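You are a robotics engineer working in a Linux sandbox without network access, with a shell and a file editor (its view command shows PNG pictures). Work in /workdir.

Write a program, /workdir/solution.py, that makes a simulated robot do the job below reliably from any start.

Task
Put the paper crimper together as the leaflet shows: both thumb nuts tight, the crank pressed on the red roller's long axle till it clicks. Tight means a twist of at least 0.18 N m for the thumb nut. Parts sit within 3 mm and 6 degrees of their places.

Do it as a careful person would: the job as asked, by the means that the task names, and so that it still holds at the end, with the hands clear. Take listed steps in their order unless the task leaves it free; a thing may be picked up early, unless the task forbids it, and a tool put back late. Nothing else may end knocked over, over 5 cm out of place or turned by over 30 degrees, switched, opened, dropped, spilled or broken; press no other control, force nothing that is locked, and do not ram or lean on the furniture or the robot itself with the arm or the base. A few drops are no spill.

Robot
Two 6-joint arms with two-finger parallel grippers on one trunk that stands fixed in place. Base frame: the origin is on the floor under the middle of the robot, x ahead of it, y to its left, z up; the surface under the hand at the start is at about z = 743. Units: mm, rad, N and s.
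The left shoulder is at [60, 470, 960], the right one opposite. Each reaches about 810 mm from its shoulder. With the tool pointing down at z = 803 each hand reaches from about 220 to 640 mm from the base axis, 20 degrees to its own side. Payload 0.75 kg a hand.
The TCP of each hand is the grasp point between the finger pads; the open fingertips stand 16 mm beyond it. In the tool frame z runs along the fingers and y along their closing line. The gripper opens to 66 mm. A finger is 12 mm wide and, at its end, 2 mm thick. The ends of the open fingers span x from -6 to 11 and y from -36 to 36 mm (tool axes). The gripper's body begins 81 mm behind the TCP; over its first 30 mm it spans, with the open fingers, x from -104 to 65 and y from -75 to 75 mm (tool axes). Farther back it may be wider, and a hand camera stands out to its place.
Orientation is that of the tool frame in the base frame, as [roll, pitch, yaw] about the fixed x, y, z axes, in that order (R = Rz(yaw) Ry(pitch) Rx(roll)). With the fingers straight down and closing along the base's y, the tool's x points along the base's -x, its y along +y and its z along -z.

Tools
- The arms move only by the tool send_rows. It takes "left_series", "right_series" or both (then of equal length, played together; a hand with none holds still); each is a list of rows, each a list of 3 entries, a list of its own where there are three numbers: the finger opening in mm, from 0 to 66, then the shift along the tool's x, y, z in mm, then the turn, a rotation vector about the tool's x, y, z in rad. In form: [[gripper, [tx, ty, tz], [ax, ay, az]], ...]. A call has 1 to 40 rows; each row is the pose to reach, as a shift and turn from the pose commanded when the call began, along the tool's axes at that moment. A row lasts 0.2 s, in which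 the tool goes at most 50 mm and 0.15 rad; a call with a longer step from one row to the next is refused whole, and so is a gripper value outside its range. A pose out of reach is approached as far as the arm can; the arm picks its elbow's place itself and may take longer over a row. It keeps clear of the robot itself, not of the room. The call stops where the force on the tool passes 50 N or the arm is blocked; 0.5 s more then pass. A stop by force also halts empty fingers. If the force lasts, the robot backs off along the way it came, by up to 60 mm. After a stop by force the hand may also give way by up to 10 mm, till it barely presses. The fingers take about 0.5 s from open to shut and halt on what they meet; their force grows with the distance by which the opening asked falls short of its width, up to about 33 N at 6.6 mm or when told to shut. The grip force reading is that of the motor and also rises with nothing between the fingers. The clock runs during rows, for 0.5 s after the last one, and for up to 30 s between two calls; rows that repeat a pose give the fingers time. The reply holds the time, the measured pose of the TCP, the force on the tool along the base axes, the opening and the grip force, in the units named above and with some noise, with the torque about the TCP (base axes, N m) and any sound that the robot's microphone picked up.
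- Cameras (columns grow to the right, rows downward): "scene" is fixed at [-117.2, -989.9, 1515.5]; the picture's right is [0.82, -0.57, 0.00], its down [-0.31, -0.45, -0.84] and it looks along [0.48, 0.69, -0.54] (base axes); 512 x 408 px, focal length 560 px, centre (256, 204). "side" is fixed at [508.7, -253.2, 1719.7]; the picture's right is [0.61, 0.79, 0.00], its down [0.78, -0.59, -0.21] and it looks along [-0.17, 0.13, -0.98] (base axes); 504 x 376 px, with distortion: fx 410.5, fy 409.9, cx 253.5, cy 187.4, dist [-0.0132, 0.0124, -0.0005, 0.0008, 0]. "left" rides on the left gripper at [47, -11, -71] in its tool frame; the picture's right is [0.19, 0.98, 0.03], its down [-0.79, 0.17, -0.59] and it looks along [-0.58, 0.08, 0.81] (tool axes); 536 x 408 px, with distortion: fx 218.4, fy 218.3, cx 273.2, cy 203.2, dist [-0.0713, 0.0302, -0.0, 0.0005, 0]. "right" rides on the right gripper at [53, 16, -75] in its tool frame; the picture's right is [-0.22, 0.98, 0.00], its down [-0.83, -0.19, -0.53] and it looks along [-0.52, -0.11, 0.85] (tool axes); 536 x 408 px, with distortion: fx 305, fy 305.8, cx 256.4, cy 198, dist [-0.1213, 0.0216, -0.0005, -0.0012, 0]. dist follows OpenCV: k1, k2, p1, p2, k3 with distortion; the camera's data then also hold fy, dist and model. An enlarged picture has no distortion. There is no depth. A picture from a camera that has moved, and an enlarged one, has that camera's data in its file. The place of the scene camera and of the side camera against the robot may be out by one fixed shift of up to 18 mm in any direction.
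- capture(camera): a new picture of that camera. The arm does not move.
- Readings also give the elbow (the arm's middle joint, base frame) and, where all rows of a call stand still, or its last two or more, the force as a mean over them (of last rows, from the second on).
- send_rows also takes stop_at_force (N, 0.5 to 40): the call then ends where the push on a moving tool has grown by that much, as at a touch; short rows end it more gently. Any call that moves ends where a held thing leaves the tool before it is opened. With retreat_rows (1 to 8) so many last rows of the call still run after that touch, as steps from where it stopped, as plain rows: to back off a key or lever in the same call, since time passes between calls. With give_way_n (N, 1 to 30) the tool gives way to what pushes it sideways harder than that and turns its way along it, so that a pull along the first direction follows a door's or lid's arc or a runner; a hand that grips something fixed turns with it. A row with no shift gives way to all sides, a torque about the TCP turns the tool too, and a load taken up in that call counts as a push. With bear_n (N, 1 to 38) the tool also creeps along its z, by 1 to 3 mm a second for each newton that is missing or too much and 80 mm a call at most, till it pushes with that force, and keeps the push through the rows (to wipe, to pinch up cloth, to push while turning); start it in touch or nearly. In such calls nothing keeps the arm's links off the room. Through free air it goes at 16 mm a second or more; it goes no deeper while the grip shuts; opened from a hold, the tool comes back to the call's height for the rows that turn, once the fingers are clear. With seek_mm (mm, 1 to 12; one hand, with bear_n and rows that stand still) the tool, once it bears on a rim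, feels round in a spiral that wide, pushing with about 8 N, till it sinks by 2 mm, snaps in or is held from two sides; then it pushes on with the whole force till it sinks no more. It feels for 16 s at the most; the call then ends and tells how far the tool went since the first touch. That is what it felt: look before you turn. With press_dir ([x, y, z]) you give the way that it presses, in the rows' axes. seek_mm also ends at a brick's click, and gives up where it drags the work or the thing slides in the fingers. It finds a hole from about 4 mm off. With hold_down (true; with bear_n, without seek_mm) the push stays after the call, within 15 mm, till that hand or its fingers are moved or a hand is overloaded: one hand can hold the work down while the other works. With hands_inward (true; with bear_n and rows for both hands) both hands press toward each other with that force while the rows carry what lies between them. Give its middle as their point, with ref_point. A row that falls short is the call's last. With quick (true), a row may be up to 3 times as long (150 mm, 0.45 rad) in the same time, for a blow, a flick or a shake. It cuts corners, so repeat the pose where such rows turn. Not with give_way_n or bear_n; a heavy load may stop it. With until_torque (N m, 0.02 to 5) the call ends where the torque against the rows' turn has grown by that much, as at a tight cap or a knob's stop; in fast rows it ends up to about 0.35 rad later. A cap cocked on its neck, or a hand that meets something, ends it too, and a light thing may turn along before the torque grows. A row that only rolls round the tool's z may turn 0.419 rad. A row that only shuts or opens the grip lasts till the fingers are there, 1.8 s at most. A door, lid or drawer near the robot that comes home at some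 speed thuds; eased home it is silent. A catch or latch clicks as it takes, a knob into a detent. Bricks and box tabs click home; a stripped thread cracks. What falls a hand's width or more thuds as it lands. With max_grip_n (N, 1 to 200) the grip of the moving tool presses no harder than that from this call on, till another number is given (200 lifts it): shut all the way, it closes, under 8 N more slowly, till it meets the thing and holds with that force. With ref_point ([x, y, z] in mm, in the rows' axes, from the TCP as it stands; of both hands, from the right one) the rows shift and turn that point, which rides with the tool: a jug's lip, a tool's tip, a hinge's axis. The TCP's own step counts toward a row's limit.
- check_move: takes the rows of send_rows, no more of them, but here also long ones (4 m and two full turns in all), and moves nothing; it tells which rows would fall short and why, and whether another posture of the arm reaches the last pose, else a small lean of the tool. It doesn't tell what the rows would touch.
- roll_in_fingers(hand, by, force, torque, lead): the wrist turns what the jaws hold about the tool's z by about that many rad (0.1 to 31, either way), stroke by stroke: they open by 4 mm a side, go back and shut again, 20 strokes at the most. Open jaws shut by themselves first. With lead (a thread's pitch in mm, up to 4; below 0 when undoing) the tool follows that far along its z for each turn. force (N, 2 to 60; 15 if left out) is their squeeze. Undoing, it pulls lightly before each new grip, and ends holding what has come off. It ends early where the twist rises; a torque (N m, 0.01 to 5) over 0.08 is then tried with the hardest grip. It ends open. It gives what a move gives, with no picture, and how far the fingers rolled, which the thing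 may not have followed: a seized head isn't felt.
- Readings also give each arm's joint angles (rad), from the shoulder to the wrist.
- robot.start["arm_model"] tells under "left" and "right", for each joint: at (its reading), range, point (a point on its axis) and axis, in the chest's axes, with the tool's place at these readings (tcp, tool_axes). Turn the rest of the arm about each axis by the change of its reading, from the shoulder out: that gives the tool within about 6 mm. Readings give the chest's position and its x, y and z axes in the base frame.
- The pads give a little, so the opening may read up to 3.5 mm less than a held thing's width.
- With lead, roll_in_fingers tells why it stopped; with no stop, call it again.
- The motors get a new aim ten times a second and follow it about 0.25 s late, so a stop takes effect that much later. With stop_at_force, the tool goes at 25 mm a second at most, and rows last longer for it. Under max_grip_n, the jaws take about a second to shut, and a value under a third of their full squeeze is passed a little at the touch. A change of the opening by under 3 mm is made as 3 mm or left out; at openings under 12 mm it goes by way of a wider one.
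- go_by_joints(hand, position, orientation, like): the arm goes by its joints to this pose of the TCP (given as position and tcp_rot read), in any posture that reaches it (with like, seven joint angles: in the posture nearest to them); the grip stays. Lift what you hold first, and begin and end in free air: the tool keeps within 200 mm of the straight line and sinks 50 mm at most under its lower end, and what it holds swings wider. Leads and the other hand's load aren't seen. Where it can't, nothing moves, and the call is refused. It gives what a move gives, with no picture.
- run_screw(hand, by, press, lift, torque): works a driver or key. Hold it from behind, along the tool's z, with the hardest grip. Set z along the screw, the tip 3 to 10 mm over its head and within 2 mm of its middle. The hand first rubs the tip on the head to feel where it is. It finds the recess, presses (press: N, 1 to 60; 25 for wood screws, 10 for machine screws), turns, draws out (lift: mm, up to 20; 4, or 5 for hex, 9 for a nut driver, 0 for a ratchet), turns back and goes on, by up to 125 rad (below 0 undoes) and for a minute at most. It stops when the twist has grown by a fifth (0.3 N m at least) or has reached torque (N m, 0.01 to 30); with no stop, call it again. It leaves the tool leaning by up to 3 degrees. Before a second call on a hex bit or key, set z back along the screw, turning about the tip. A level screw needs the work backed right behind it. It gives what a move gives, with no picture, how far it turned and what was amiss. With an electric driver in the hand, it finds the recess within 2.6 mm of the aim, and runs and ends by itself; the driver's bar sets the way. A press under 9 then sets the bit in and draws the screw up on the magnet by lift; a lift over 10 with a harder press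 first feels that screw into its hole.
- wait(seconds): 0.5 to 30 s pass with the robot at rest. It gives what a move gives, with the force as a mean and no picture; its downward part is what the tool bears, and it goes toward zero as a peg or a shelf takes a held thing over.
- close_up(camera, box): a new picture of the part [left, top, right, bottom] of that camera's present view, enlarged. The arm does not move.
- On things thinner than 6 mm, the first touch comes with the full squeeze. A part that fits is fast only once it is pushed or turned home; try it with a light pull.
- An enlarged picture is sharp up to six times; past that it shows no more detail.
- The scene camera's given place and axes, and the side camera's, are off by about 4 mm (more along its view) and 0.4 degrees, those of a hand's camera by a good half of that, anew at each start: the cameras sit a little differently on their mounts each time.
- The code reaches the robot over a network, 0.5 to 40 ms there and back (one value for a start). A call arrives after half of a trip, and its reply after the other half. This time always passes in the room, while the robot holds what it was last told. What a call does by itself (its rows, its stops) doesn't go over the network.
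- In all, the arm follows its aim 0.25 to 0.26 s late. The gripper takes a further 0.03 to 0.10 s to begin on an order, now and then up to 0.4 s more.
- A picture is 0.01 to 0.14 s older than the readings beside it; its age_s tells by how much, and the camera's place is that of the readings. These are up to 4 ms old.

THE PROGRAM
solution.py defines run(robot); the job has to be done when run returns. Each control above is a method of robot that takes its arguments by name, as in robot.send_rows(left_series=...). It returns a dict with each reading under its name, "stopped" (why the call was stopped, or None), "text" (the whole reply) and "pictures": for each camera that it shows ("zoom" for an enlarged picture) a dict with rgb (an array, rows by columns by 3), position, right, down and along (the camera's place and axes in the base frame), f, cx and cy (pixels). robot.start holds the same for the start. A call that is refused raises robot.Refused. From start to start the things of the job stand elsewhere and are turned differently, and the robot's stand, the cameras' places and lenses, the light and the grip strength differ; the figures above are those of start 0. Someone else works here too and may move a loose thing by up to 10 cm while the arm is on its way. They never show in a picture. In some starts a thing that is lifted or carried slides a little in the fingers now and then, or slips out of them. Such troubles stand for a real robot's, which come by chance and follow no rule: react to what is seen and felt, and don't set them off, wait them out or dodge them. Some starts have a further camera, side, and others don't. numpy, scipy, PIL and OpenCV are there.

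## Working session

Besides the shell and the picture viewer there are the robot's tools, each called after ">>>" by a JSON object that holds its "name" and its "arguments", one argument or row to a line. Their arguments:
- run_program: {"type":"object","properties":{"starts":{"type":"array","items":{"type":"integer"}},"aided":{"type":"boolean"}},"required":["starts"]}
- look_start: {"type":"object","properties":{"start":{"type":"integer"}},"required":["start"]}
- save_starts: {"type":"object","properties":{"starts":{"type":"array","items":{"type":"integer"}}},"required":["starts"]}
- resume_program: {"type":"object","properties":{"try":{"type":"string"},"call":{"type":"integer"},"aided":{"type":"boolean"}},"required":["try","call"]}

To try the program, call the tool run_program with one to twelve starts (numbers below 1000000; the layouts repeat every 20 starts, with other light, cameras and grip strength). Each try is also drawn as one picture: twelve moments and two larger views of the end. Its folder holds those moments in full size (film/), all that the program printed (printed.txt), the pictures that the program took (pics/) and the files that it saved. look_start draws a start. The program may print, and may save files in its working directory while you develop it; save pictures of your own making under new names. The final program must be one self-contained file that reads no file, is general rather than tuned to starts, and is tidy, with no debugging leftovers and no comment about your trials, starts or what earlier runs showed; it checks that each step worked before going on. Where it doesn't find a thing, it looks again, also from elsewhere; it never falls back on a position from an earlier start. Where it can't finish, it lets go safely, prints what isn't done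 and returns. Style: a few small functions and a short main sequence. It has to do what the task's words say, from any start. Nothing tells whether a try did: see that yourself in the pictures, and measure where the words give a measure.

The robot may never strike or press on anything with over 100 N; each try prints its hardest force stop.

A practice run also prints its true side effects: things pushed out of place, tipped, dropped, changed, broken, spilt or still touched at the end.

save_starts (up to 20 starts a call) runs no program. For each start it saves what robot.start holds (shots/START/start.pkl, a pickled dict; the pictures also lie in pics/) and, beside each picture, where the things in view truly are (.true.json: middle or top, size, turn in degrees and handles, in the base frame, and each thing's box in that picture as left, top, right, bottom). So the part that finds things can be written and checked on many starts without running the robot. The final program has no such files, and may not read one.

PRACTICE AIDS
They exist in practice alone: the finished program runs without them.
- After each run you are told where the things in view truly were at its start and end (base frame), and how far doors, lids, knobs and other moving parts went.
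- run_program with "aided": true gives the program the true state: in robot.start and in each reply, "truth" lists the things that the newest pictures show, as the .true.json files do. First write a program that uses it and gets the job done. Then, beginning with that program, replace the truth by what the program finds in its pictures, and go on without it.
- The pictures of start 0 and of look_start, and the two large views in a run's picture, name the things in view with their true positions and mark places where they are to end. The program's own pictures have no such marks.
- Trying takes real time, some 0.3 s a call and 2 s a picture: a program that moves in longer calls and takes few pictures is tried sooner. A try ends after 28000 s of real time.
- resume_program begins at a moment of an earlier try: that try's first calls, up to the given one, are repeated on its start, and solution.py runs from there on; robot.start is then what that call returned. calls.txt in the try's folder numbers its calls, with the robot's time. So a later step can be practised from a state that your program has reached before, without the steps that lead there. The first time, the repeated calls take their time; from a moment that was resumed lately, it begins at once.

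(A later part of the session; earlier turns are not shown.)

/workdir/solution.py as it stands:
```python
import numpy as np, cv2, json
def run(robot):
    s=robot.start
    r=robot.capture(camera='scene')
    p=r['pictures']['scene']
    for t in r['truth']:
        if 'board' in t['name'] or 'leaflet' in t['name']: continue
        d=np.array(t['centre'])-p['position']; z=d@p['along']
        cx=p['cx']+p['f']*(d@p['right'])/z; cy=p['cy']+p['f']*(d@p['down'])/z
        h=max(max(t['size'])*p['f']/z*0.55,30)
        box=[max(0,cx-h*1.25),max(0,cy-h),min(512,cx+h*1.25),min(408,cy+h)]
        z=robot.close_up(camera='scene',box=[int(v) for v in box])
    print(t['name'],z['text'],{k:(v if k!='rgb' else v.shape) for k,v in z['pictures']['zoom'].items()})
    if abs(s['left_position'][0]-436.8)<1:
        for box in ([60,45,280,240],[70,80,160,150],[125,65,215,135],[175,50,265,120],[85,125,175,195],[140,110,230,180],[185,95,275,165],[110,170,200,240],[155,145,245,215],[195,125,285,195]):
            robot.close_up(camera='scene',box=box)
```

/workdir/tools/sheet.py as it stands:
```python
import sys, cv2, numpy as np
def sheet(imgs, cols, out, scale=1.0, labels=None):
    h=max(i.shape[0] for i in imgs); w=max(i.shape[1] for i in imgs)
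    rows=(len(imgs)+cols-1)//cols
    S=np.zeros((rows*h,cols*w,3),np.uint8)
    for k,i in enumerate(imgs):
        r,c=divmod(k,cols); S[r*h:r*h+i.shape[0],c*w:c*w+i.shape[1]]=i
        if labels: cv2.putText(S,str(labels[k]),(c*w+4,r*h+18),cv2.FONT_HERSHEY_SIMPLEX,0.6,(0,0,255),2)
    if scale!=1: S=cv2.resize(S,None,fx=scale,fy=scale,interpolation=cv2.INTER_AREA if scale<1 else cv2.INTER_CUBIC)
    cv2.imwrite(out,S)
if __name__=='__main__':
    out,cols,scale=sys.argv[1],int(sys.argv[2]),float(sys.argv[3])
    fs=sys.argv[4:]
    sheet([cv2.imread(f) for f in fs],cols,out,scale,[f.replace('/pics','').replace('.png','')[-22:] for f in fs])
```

View /workdir/view/a.png

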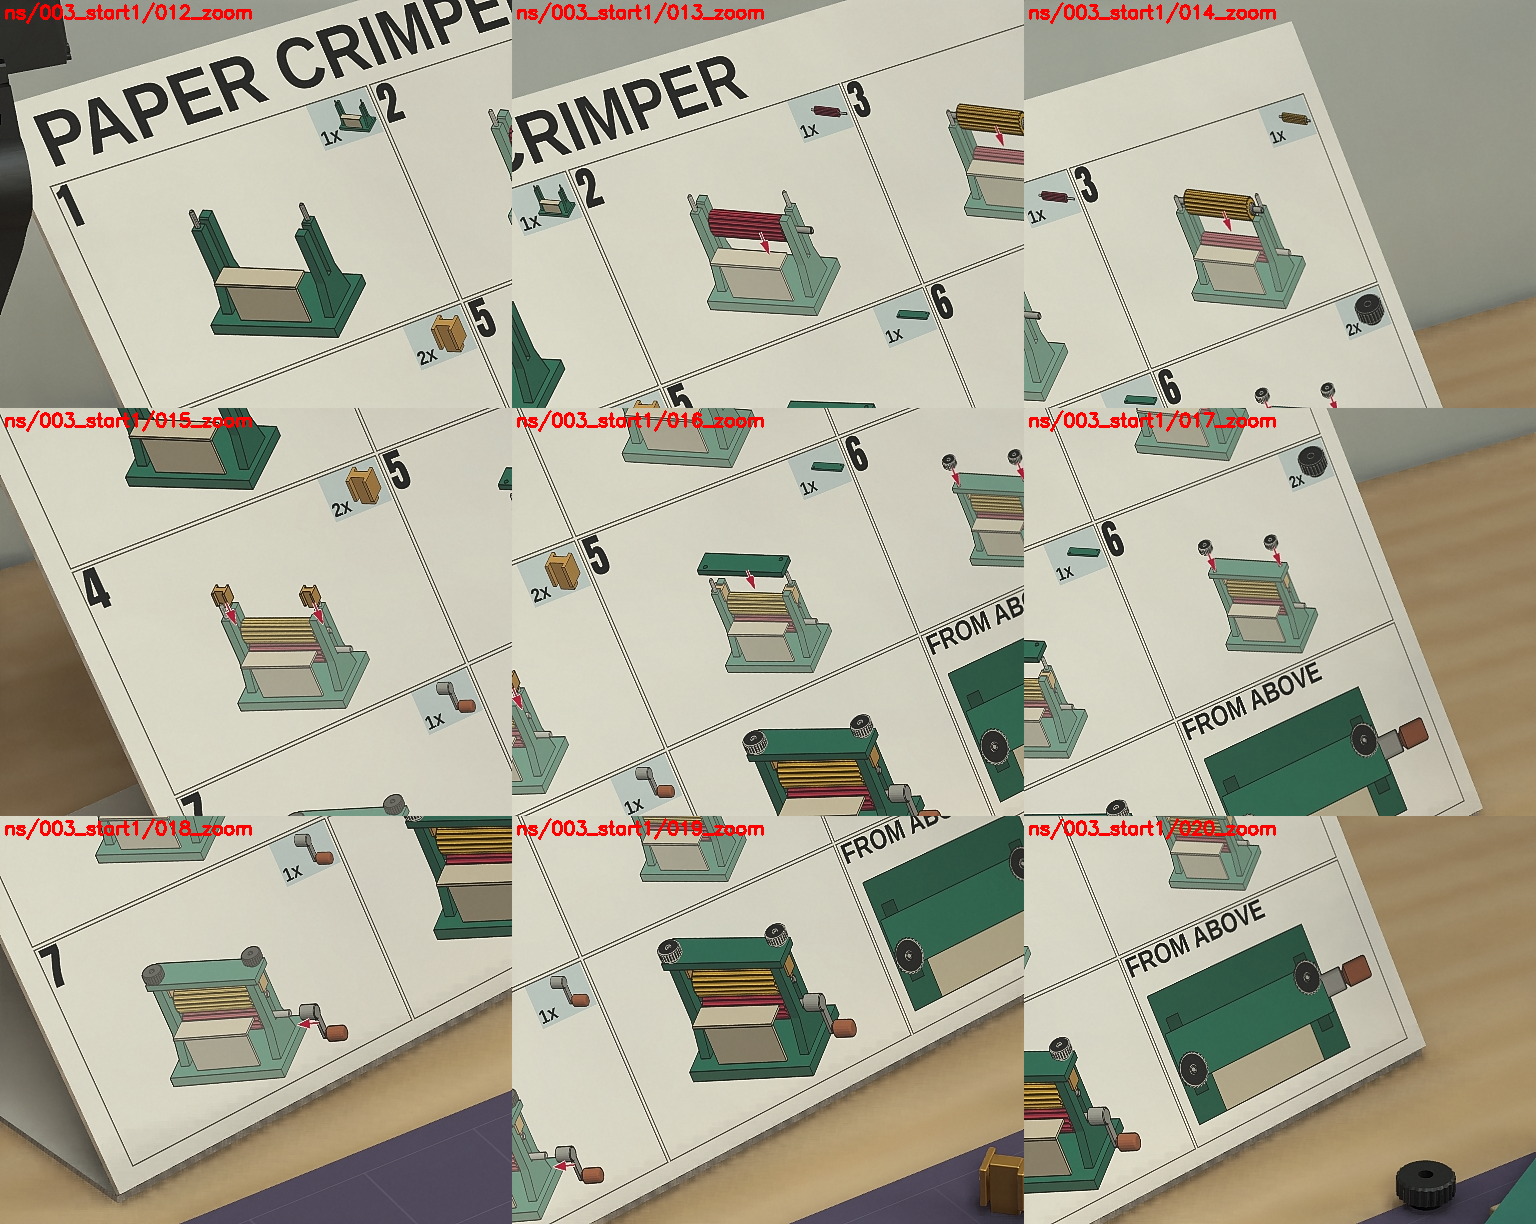

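View /workdir/view/b.png

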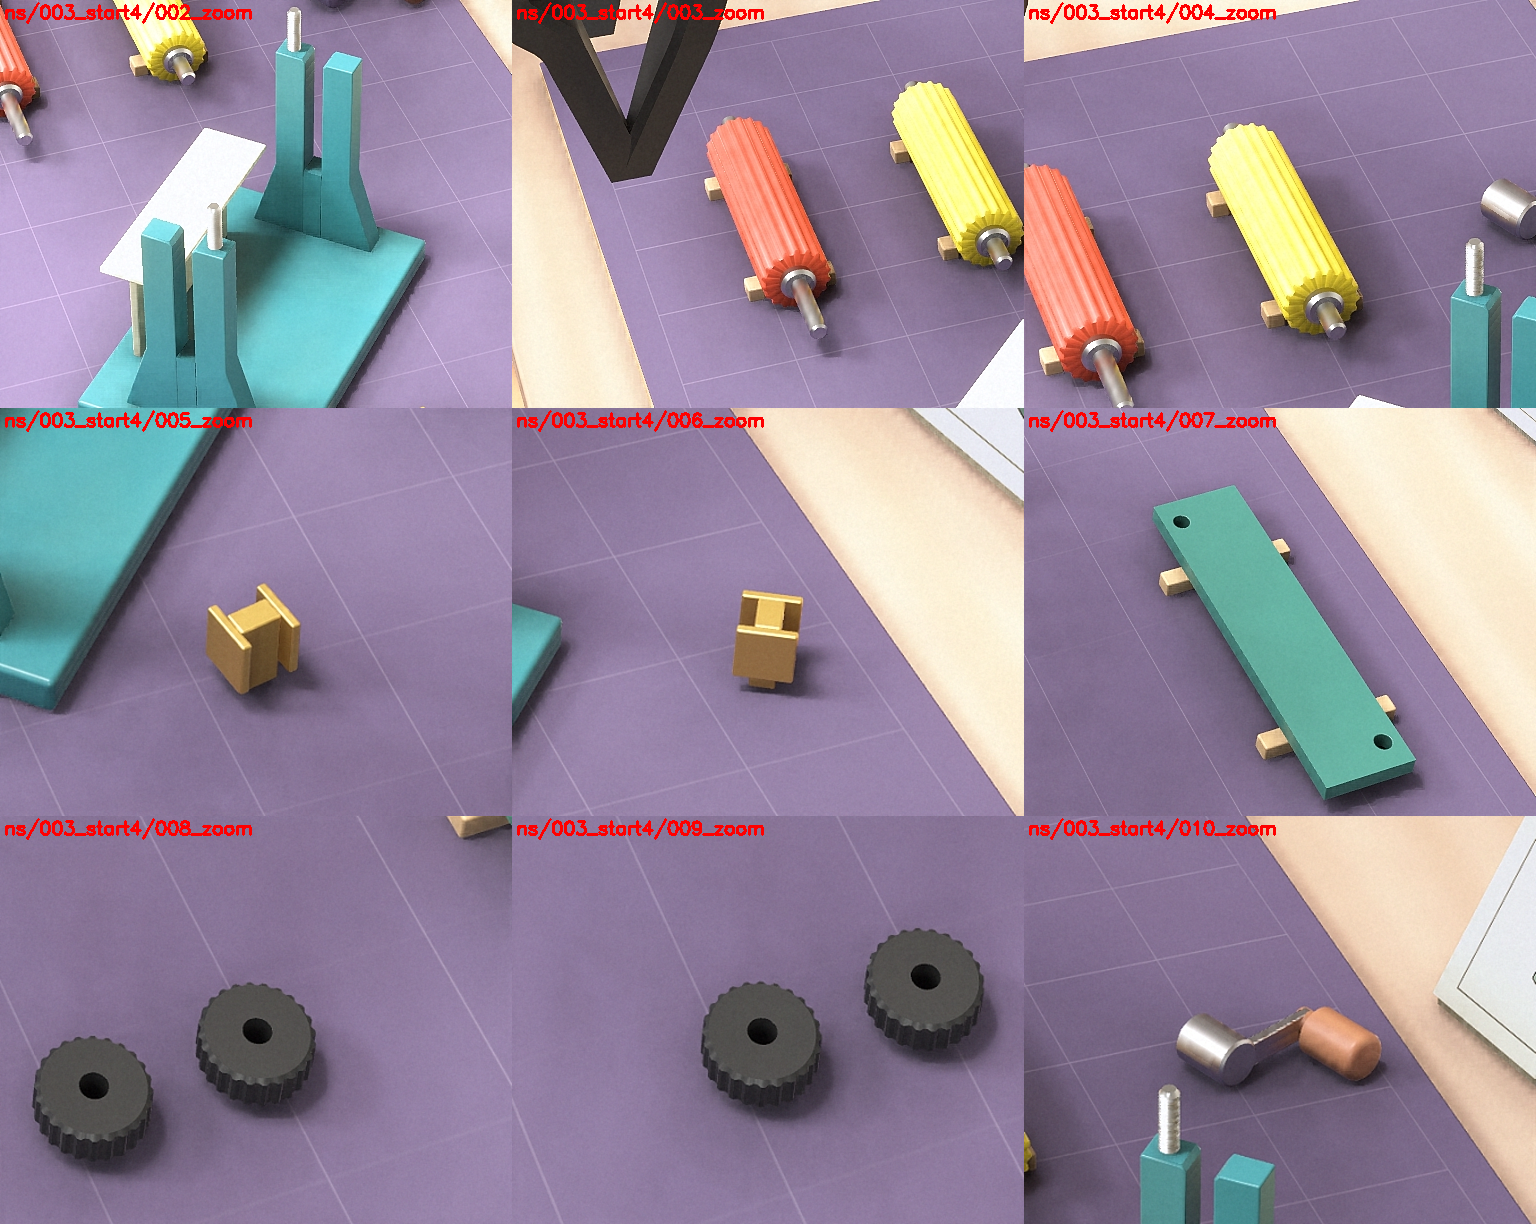

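```bash
cd /workdir && python3 tools/sheet.py view/a.png 3 1 runs/003_start1/pics/0{02,03,04,05,06,07,08,09,10}_zoom.png; python3 tools/sheet.py view/b.png 3 1 runs/003_start9/pics/*_zoom.png; cat runs/003_start1/calls.txt | head; python3 - <<'E'
import json,glob,pickle,numpy as np
for s in range(13,20):
    T={}
    for f in glob.glob(f'shots/{s}/pics/*.true.json'):
        for t in json.load(open(f))['things']:
            if 'yaw' not in t: print(t); continue
            T[(t['name'],tuple(t['centre']))]=t
    print(s,' | '.join(f"{T[k]['name'].split()[0][:3]}{T[k]['name'].split()[-1][:2]} {int(T[k]['centre'][0])},{int(T[k]['centre'][1])} {int(T[k]['yaw'])}/{T[k]['tilt']}" for k in sorted(T) ))
E
```

```text
1 0.0 s capture
2 0.1 s close_up
3 0.1 s close_up
4 0.1 s close_up
5 0.1 s close_up
6 0.2 s close_up
7 0.2 s close_up
8 0.2 s close_up
9 0.2 s close_up
10 0.3 s close_up
{'name': 'blue cloth', 'centre': [651.0, -795.0, 735.0], 'corners': [[427.0, -623.0, 735.0], [479.0, -1020.0, 735.0], [876.0, -968.0, 735.0], [824.0, -571.0, 735.0]], 'top_z': 735.0, 'own_corners': [[427.0, -623.0, 735.0], [479.0, -1020.0, 735.0], [876.0, -968.0, 735.0], [824.0, -571.0, 735.0]], 'lies_open': 1.0, 'box': [-13, 321, 74, 385]}
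{'name': 'blue cloth', 'centre': [651.0, -795.0, 735.0], 'corners': [[427.0, -623.0, 735.0], [479.0, -1020.0, 735.0], [876.0, -968.0, 735.0], [824.0, -571.0, 735.0]], 'top_z': 735.0, 'own_corners': [[427.0, -623.0, 735.0], [479.0, -1020.0, 735.0], [876.0, -968.0, 735.0], [824.0, -571.0, 735.0]], 'lies_open': 1.0}
{'name': 'blue cloth', 'centre': [651.0, -795.0, 735.0], 'corners': [[427.0, -623.0, 735.0], [479.0, -1020.0, 735.0], [876.0, -968.0, 735.0], [824.0, -571.0, 735.0]], 'top_z': 735.0, 'own_corners': [[427.0, -623.0, 735.0], [479.0, -1020.0, 735.0], [876.0, -968.0, 735.0], [824.0, -571.0, 735.0]], 'lies_open': 1.0, 'box': [69, 143, 361, 337]}
{'name': 'blue cloth', 'centre': [651.0, -795.0, 735.0], 'corners': [[427.0, -623.0, 735.0], [479.0, -1020.0, 735.0], [876.0, -968.0, 735.0], [824.0, -571.0, 735.0]], 'top_z': 735.0, 'own_corners': [[427.0, -623.0, 735.0], [479.0, -1020.0, 735.0], [876.0, -968.0, 735.0], [824.0, -571.0, 735.0]], 'lies_open': 1.0}
13 beabl 378,-46 42/0 | beabl 445,107 122/0 | crifr 468,-23 -83/0 | hancr 524,316 97/90 | purbo 464,54 -83/0 | redro 351,267 14/90 | thunu 376,-284 -101/0 | thunu 560,-46 4/0 | topbr 570,-178 105/0 | yelro 437,287 7/90
14 beabl 397,182 142/0 | beabl 512,-239 -111/0 | crifr 455,18 175/0 | crile 733,120 -71/0 | hancr 459,286 -161/90 | purbo 412,58 -80/0 | redro 370,292 -175/90 | thunu 318,62 23/0 | thunu 422,-241 -29/0 | topbr 549,-149 -80/0 | yelro 284,267 129/90
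15 beabl 381,27 84/0 | beabl 420,-93 159/0 | crifr 507,-47 -76/0 | hancr 477,155 -140/90 | purbo 407,-79 -87/0 | redro 305,144 10/90 | thunu 392,-201 -146/0 | thunu 445,-223 -97/0 | topbr 531,-281 -84/0 | yelro 393,159 2/90
16 beabl 248,-292 -1/0 | beabl 425,-484 61/90 | crifr 317,-143 -155/0 | crile 624,-206 -106/0 | hancr 448,-18 10/90 | purbo 315,-196 -105/0 | redro 287,31 -10/90 | thunu 417,-392 -142/0 | thunu 429,-277 175/0 | topbr 343,-410 -89/0 | yelro 370,19 -66/90
17 beabl 430,-272 122/0 | beabl 497,-56 87/0 | crifr 430,54 -5/0 | crile 742,107 -92/0 | hancr 527,252 154/90 | purbo 436,17 -85/0 | redro 333,228 11/90 | thunu 578,10 -100/0 | thunu 605,-228 73/0 | topbr 532,-213 -87/0 | yelro 417,244 4/90
18 beabl 565,-14 61/0 | beabl 610,15 -79/0 | crifr 464,-39 -88/0 | hancr 623,183 125/90 | purbo 479,-45 -102/0 | redro 437,199 -6/90 | thunu 321,-115 122/0 | thunu 375,-24 -30/0 | topbr 525,-298 -83/0 | yelro 527,190 -62/90
19 beabl 348,-102 -77/0 | beabl 463,-12 42/0 | crifr 384,52 10/0 | hancr 570,270 4/90 | purbo 448,65 -100/0 | redro 401,299 170/90 | thunu 537,-178 135/0 | thunu 568,-118 15/0 | topbr 489,-171 81/0 | yelro 488,293 43/90
```

View /workdir/view/a.png

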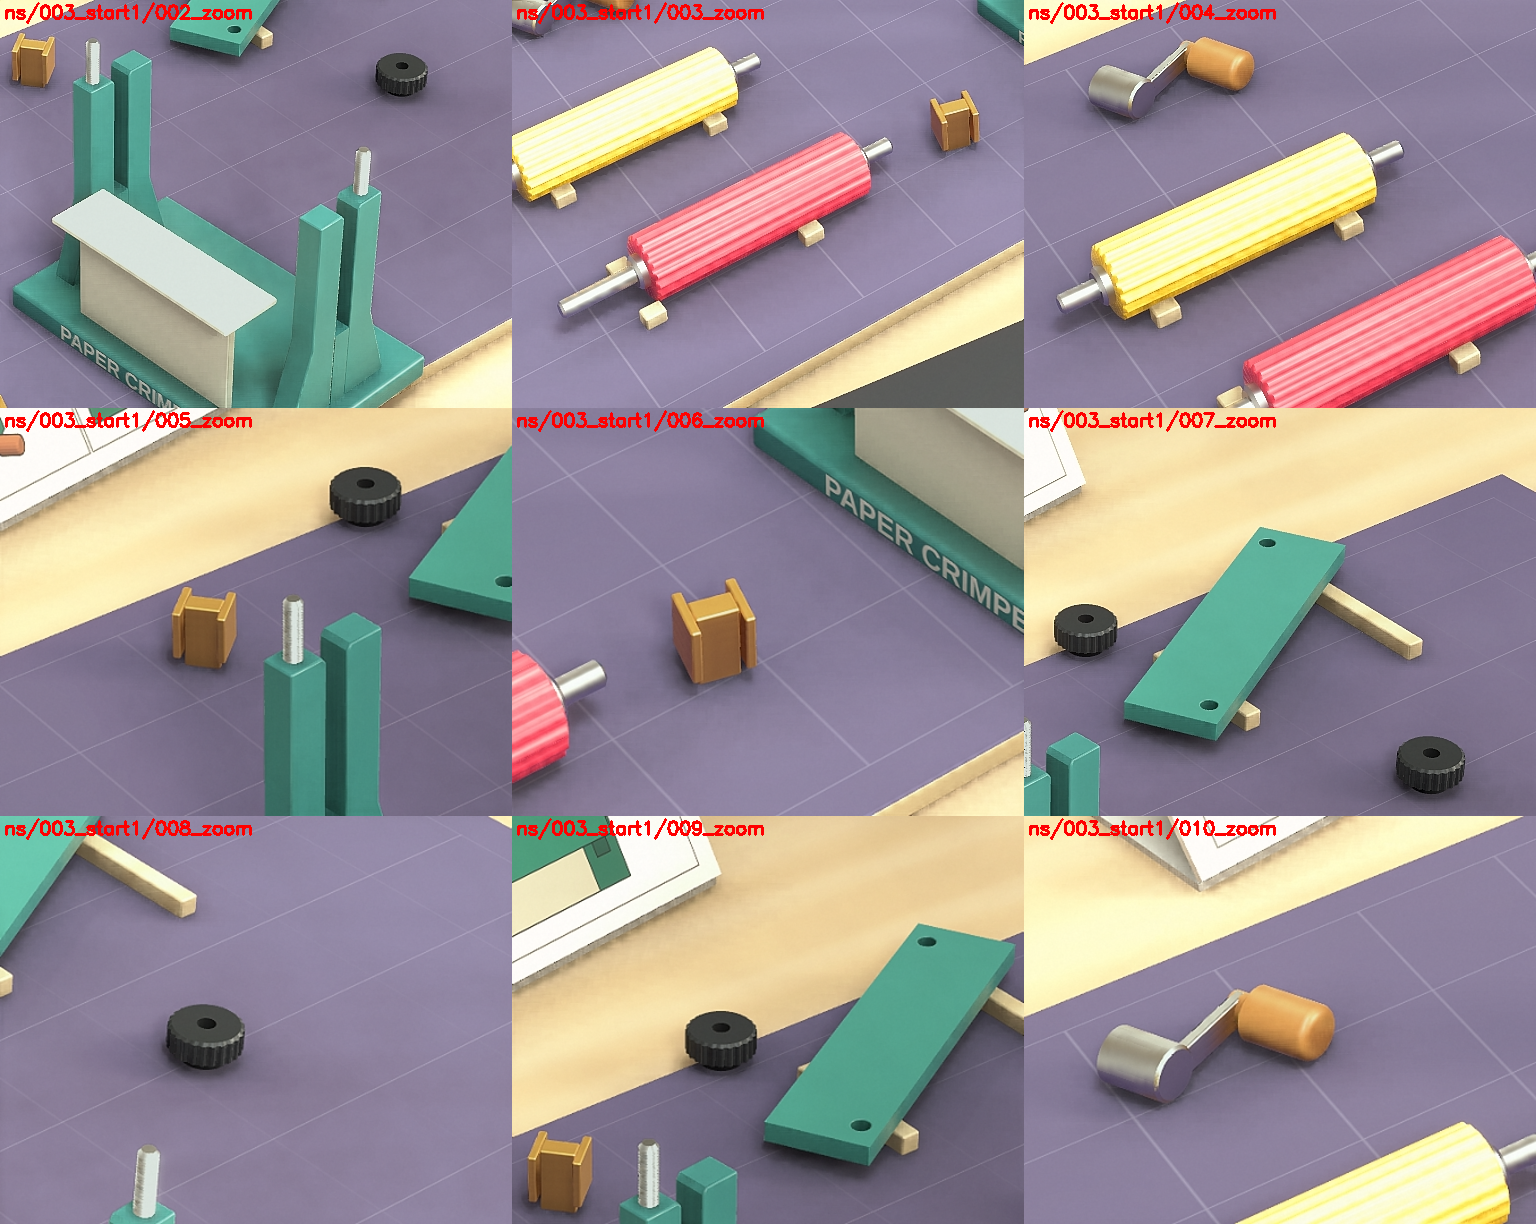

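View /workdir/view/b.png

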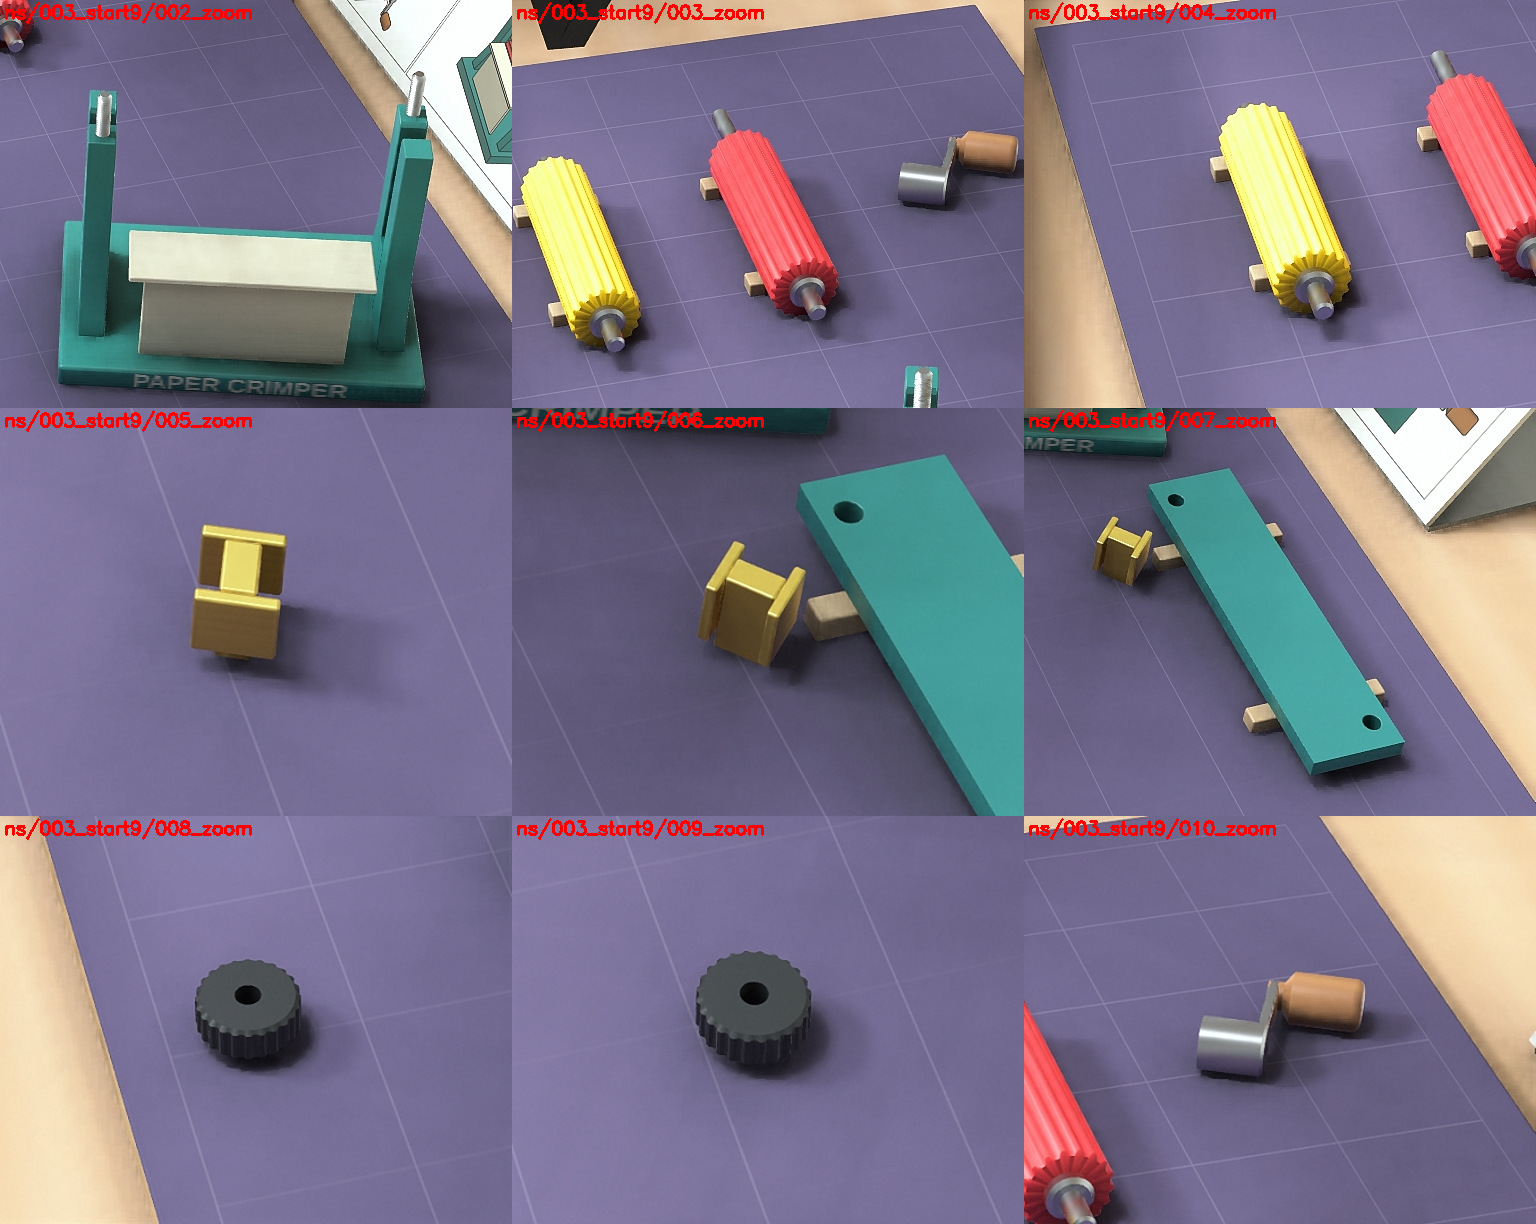

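```bash
cd /workdir && mkdir -p exp && cat > exp/base.py <<'E'
import time, pickle
import numpy as np, cv2
from scipy.spatial.transform import Rotation as Rot

def pose(R=np.eye(3), p=(0,0,0)):
    T=np.eye(4); T[:3,:3]=R; T[:3,3]=p; return T
def rot(v): return Rot.from_rotvec(np.array(v,float)).as_matrix()
def rotvec(R): return Rot.from_matrix(R[:3,:3]).as_rotvec()
inv=np.linalg.inv
def down(yaw): return rot([0,0,yaw])@np.diag([-1.,1,-1])
LOG=[]
class Logged:
    def __init__(s,robot): s.r=robot; s.start=robot.start; s.Refused=robot.Refused; s.note=None
    def __getattr__(s,n):
        def f(**k):
            t=time.time(); r=getattr(s.r,n)(**k); dt=time.time()-t
            e={a:b for a,b in r.items() if a!='pictures'}
            if n in('capture','close_up'): e['pictures']={c:dict(p) for c,p in r['pictures'].items()}
            else: e['picnames']=list(r.get('pictures',{}))
            LOG.append(dict(call=n,args=k,reply=e,dt=dt,note=s.note)); s.note=None
            return r
        return f
    def dump(s):
        pickle.dump(dict(start={a:b for a,b in s.start.items() if a!='pictures'},log=LOG),open('log.pkl','wb'))
J=[0,1,3,4,5,6]
class Arm:
    def __init__(s,robot,name):
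        s.robot,s.name=robot,name
        m=robot.start['arm_model'][name]
        C=pose(np.array(robot.start['chest axes']).T,robot.start['chest position'])
        s.q0=np.array(m['at'])[J]; s.range=np.array(m['range'])[J]
        s.pts=np.array(m['point'])[J]+[0,0,960]; s.axes=np.array(m['axis'])[J]; s.axes/=np.linalg.norm(s.axes,axis=1)[:,None]
        s.T0=pose(Rot.from_matrix(np.array(m['tool_axes']).T).as_matrix(),np.array(m['tcp'])+[0,0,960])
        s.read(robot.start); s.cmd=s.T.copy(); s.grip=66
    def read(s,r):
        n=s.name
        s.T=pose(Rot.from_euler('xyz',r[n+'_tcp_rot']).as_matrix(),r[n+'_position']); s.q=np.array(r[n+'_joint angles'])[J]
        s.force=np.array(r[n+'_force']); s.width=r[n+'_gripper_width']
    def fk(s,q,jac=False):
        T=np.eye(4); A=[];P=[]
        for a,p,d in zip(s.axes,s.pts,q-s.q0):
            A.append(T[:3,:3]@a);P.append(T[:3,:3]@p+T[:3,3])
            R=rot(a*d); T=T@pose(R,p-R@p)
        T=T@s.T0
        if jac:
            A=np.array(A);P=np.array(P)
            return T,np.vstack([np.cross(A,T[:3,3]-P).T,A.T]),A,P
        return T
    def ik(s,T,q=None):
        q=(s.q if q is None else q).copy()
        for _ in range(60):
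            F,Jm,_,_=s.fk(q,True)
            e=np.r_[T[:3,3]-F[:3,3],300*rotvec(T[:3,:3]@F[:3,:3].T)]
            if np.abs(e).max()<1e-3: return q
            Jm[3:]*=300
            d=np.linalg.solve(Jm.T@Jm+1*np.eye(6),Jm.T@e); q=q+d*min(1,0.3/np.abs(d).max())
        return None
    def rows(s,poses,grip=None,**k):
        if grip is not None: s.grip=grip
        I=inv(s.cmd)
        rows=[[float(s.grip),(I@P)[:3,3].tolist(),rotvec(I@P).tolist()] for P in poses]
        s.robot.note=dict(hand=s.name,cmd=poses[-1])
        r=s.robot.send_rows(**{s.name+'_series':rows},**k)
        s.cmd=poses[-1].copy(); s.read(r)
        if r['stopped']: print('STOP',r['stopped']); s.cmd=s.T.copy()
        return r
    def line(s,T,grip=None,step=30,turn=0.12,hold=0,**k):
        d=T[:3,3]-s.cmd[:3,3]; v=rotvec(T[:3,:3]@s.cmd[:3,:3].T)
        n=int(max(1,np.ceil(np.linalg.norm(d)/step),np.ceil(np.linalg.norm(v)/turn)))
        P=[pose(rot(v*t)@s.cmd[:3,:3],s.cmd[:3,3]+d*t) for t in np.arange(1,n+1)/n]+[T]*hold
        for i in range(0,len(P),40):
            r=s.rows(P[i:i+40],grip,**k)
            if r['stopped']: break
        return r
def campose(p): return pose(np.array([p['right'],p['down'],p['along']]).T,p['position'])
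E
cat > exp/e1.py <<'E'
def run(robot0):
    robot=Logged(robot0)
    try: main(robot)
    finally: robot.dump()
def main(robot):
    rng=np.random.default_rng(1)
    fr=[t for t in robot.start['truth'] if 'frame' in t['name']][0]
    c=np.array(fr['centre'])
    name='right' if c[1]<0 else 'left'
    A=Arm(robot,name)
    X=inv(A.T)@campose(robot.start['pictures'][name])
    r=robot.wait(seconds=1); print(r['text'])
    r=A.rows([A.cmd]*2); print(r['text'], r.keys(), type(r['pictures']))
    sh=A.pts[1]; az=np.arctan2(c[1]-sh[1],c[0]-sh[0])
    for yaw in np.r_[np.linspace(0,2.4,8),np.linspace(2.2,-2.4,16),np.linspace(-2.2,0,8)]:
        for _ in range(200):
            R=rot(np.r_[rng.uniform(-.35,.35,2),0])@down(az+yaw)
            C=R@X[:3,:3]
            p=c-C[:,2]*rng.uniform(200,300)+rng.uniform(-25,25,3)-R@X[:3,3]
            T=pose(R,p)
            if p[2]>925 and p[0]<560 and 300<np.linalg.norm(p-200*R[:,2]-sh)<590: break
        A.line(T,hold=2)
        robot.capture(camera=name)
    T=pose(down(az),np.r_[sh[:2]+520*np.array([np.cos(az),np.sin(az)]),950])
    A.line(T,hold=2)
    for ax in range(3):
        for d in list(range(1,9))+list(range(7,-9,-1))+list(range(-7,1)):
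            P=T.copy(); P[ax,3]+=d
            A.rows([P])
    for g in (66,50,30,15,0):
        A.rows([A.cmd]*2,grip=g); robot.capture(camera=name)
E
cat exp/base.py exp/e1.py > solution.py
```

```text
(no output)
```

>>> {"name": "run_program", "arguments": {
  "starts": [8,3],
  "aided": true
}}

```text
start 8: the program ran to its end; ended at 143 s after 173 calls; force stops 0; side effects: none; picture: runs/004_start8/film.png
truly, at the start (base frame, mm): crimper frame middle [414.0, -206.0, 815.0], turned 65.0 degrees; red fluted roller middle [367.0, 272.0, 763.0], turned 8.0 degrees; yellow fluted roller middle [456.0, 279.0, 763.0], turned 0.0 degrees; bearing block middle [589.0, -196.0, 761.0], turned -179.0 degrees; bearing block middle [506.0, -51.0, 761.0], turned 132.0 degrees; top bridge middle [533.0, -165.0, 760.0], turned 84.0 degrees; thumb nut middle [379.0, 16.0, 756.0], turned 57.0 degrees; thumb nut middle [302.0, -151.0, 756.0], turned -99.0 degrees; hand crank middle [537.0, 262.0, 757.0], turned 109.0 degrees; purple project board middle [448.0, 43.0, 748.0], turned -92.0 degrees
truly, at the end (base frame, mm): crimper frame middle [414.0, -206.0, 815.0], turned 65.0 degrees; red fluted roller middle [367.0, 272.0, 763.0], turned 8.0 degrees; yellow fluted roller middle [456.0, 279.0, 763.0], turned 0.0 degrees; bearing block middle [589.0, -196.0, 761.0], turned -179.0 degrees; bearing block middle [506.0, -51.0, 761.0], turned 132.0 degrees; top bridge middle [533.0, -165.0, 760.0], turned 84.0 degrees; thumb nut middle [379.0, 16.0, 756.0], turned 57.0 degrees; thumb nut middle [302.0, -151.0, 756.0], turned -99.0 degrees; hand crank middle [537.0, 262.0, 757.0], turned 109.0 degrees; purple project board middle [448.0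, 43.0, 748.0], turned -92.0 degrees; crimper leaflet middle [774.0, 11.0, 872.0], turned -81.0 degrees
time_s: 1.6
left_position: [269.9, 103.7, 1059.1]
left_tcp_rot: [3.126, -0.007, 3.138]
left_force: [0.6, -0.3, 0.1]
left_mean force: [0.22, 0.1, 0.3]
left_moment: [-0.06, -0.01, -0.03]
left_gripper_width: 66.0
left_grip_force: 0.1
left_joint angles: [1.051, 0.23, 0.0, 1.272, 0.0, 1.656, 1.047]
left_elbow: [123.0, 360.2, 1239.1]
right_position: [320.6, -147.2, 1044.5]
right_tcp_rot: [-3.131, -0.009, -3.136]
right_force: [-0.3, 0.0, -0.8]
right_mean force: [-0.55, -0.51, -0.23]
right_moment: [-0.05, -0.03, 0.02]
right_gripper_width: 66.0
right_grip_force: 0.0
right_joint angles: [0.892, 0.199, 0.0, 1.365, 0.002, 1.592, 0.885]
right_elbow: [134.1, -378.0, 1242.1]
chest position: [-0.0, -0.2, 959.9]
chest axes: [[1.0, 0.0, 0.0], [0.0, 1.0, 0.0], [0.0, 0.0, 1.0]]
time_s: 2.5
left_position: [269.9, 103.7, 1059.1]
left_tcp_rot: [3.126, -0.007, 3.138]
left_force: [-0.5, 0.0, 0.9]
left_mean force: [-0.17, -0.36, 0.17]
left_moment: [-0.05, 0.01, 0.01]
left_gripper_width: 66.0
left_grip_force: 0.1
left_joint angles: [1.051, 0.23, 0.0, 1.272, 0.0, 1.656, 1.047]
left_elbow: [123.0, 360.2, 1239.1]
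right_position: [320.6, -147.2, 1044.5]
right_tcp_rot: [-3.131, -0.009, -3.136]
right_force: [-0.4, -0.2, -1.1]
right_mean force: [-0.65, -0.25, -0.12]
right_moment: [-0.1, -0.02, 0.0]
right_gripper_width: 66.0
right_grip_force: 0.1
right_joint angles: [0.892, 0.199, 0.0, 1.365, 0.002, 1.592, 0.885]
right_elbow: [134.1, -378.0, 1242.1]
right joints allow a turn about the tool's z of: [2.094, -3.84]
chest position: [-0.0, -0.2, 959.9]
chest axes: [[1.0, 0.0, 0.0], [0.0, 1.0, 0.0], [0.0, 0.0, 1.0]] dict_keys(['stopped', 'text', 'time_s', 'left_position', 'left_tcp_rot', 'left_force', 'left_mean force', 'left_moment', 'left_gripper_width', 'left_grip_force', 'left_joint angles', 'left_elbow', 'right_position', 'right_tcp_rot', 'right_force', 'right_mean force', 'right_moment', 'right_gripper_width', 'right_grip_force', 'right_joint angles', 'right_elbow', "right joints allow a turn about the tool's z of", 'chest position', 'chest axes', 'truth', 'pictures']) <class 'dict'>

start 3: the program ran to its end; ended at 141 s after 173 calls; force stops 0; side effects: none; picture: runs/004_start3/film.png
truly, at the start (base frame, mm): crimper frame middle [362.0, 81.0, 804.0], turned 104.0 degrees; red fluted roller middle [303.0, 250.0, 755.0], turned 21.0 degrees; yellow fluted roller middle [383.0, 280.0, 755.0], turned 14.0 degrees; bearing block middle [516.0, -163.0, 752.0], turned 123.0 degrees; bearing block middle [454.0, -239.0, 752.0], turned -59.0 degrees; top bridge middle [593.0, -142.0, 752.0], turned 91.0 degrees; thumb nut middle [369.0, -182.0, 747.0], turned 125.0 degrees; thumb nut middle [490.0, -243.0, 747.0], turned 105.0 degrees; hand crank middle [487.0, 311.0, 749.0], turned -148.0 degrees; purple project board middle [440.0, 62.0, 740.0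], turned -75.0 degrees
truly, at the end (base frame, mm): crimper frame middle [362.0, 81.0, 804.0], turned 104.0 degrees; red fluted roller middle [303.0, 250.0, 755.0], turned 21.0 degrees; yellow fluted roller middle [383.0, 280.0, 755.0], turned 14.0 degrees; bearing block middle [516.0, -163.0, 752.0], turned 123.0 degrees; bearing block middle [454.0, -239.0, 752.0], turned -59.0 degrees; top bridge middle [593.0, -142.0, 752.0], turned 91.0 degrees; thumb nut middle [369.0, -182.0, 747.0], turned 125.0 degrees; thumb nut middle [490.0, -243.0, 747.0], turned 105.0 degrees; hand crank middle [487.0, 311.0, 749.0], turned -148.0 degrees; purple project board middle [440.0, 62.0, 740.0], turned -75.0 degrees; crimper leaflet middle [763.0, 90.0, 865.0], turned -77.0 degrees
time_s: 1.6
left_position: [298.0, 190.0, 1093.7]
left_tcp_rot: [3.131, -0.012, 3.14]
left_force: [0.2, -1.2, -0.1]
left_mean force: [0.34, -0.89, 0.4]
left_moment: [0.06, -0.02, 0.01]
left_gripper_width: 66.0
left_grip_force: 0.0
left_joint angles: [0.864, 0.045, 0.0, 1.405, 0.003, 1.709, 0.862]
left_elbow: [106.9, 413.9, 1257.0]
right_position: [342.1, -83.3, 991.9]
right_tcp_rot: [-3.129, -0.008, -3.138]
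right_force: [2.5, 3.6, 1.4]
right_mean force: [2.6, 3.64, 1.43]
right_moment: [-0.06, 0.08, -0.01]
right_gripper_width: 66.0
right_grip_force: 0.0
right_joint angles: [0.941, 0.442, 0.0, 1.175, 0.0, 1.541, 0.935]
right_elbow: [167.0, -323.2, 1206.0]
chest position: [0.2, -0.2, 959.9]
chest axes: [[1.0, 0.0, 0.0], [0.0, 1.0, 0.0], [0.0, 0.0, 1.0]]
time_s: 2.5
left_position: [298.0, 190.0, 1093.7]
left_tcp_rot: [3.131, -0.012, 3.14]
left_force: [1.0, -0.8, 0.5]
left_mean force: [0.69, -0.81, 0.42]
left_moment: [0.06, -0.04, 0.02]
left_gripper_width: 66.0
left_grip_force: 0.0
left_joint angles: [0.864, 0.045, 0.0, 1.405, 0.003, 1.709, 0.862]
left_elbow: [106.9, 413.9, 1257.0]
right_position: [342.1, -83.3, 991.9]
right_tcp_rot: [-3.129, -0.008, -3.138]
right_force: [2.0, 3.4, 1.8]
right_mean force: [2.3, 3.47, 1.4]
right_moment: [-0.09, 0.08, 0.02]
right_gripper_width: 66.0
right_grip_force: 0.1
right_joint angles: [0.941, 0.442, 0.0, 1.175, 0.0, 1.541, 0.935]
right_elbow: [167.0, -323.2, 1206.0]
left joints allow a turn about the tool's z of: [3.84, -2.094]
chest position: [0.2, -0.2, 959.9]
chest axes: [[1.0, 0.0, 0.0], [0.0, 1.0, 0.0], [0.0, 0.0, 1.0]] dict_keys(['stopped', 'text', 'time_s', 'left_position', 'left_tcp_rot', 'left_force', 'left_mean force', 'left_moment', 'left_gripper_width', 'left_grip_force', 'left_joint angles', 'left_elbow', 'right_position', 'right_tcp_rot', 'right_force', 'right_mean force', 'right_moment', 'right_gripper_width', 'right_grip_force', 'right_joint angles', 'right_elbow', "left joints allow a turn about the tool's z of", 'chest position', 'chest axes', 'truth', 'pictures']) <class 'dict'>
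STOP stopped in row 7 (left hand): the arm was blocked (hand on the other arm); the commanded pose is now the measured one
```

```bash
cd /workdir; ls -la runs/004*; ls runs/004_start8/pics | wc -l; df -h . | tail -1
```

```text
runs/004_start3:
total 25620
drwxr-xr-x  4 agent agent     4096 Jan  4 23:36 .
drwxr-xr-x 10 agent agent     4096 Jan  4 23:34 ..
-rw-r--r--  1 agent agent     3496 Jan  1  1970 calls.txt
drwxr-xr-x  2 agent agent     4096 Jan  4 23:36 film
-rw-r--r--  1 agent agent  1302731 Jan  1  1970 film.png
-rw-r--r--  1 agent agent 24891586 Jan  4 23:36 log.pkl
drwxr-xr-x  2 agent agent     4096 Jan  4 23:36 pics
-rw-r--r--  1 agent agent     2188 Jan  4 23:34 printed.txt
-rw-r--r--  1 agent agent     4905 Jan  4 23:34 solution.py

runs/004_start8:
total 25580
drwxr-xr-x  4 agent agent     4096 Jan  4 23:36 .
drwxr-xr-x 10 agent agent     4096 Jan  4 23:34 ..
-rw-r--r--  1 agent agent     3499 Jan  1  1970 calls.txt
drwxr-xr-x  2 agent agent     4096 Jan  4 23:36 film
-rw-r--r--  1 agent agent  1267539 Jan  1  1970 film.png
-rw-r--r--  1 agent agent 24887571 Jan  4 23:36 log.pkl
drwxr-xr-x  2 agent agent     4096 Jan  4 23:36 pics
-rw-r--r--  1 agent agent     2086 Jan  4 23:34 printed.txt
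-rw-r--r--  1 agent agent     4905 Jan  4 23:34 solution.py
82
/dev/vda        252G  1.6G   80G   2% /
```

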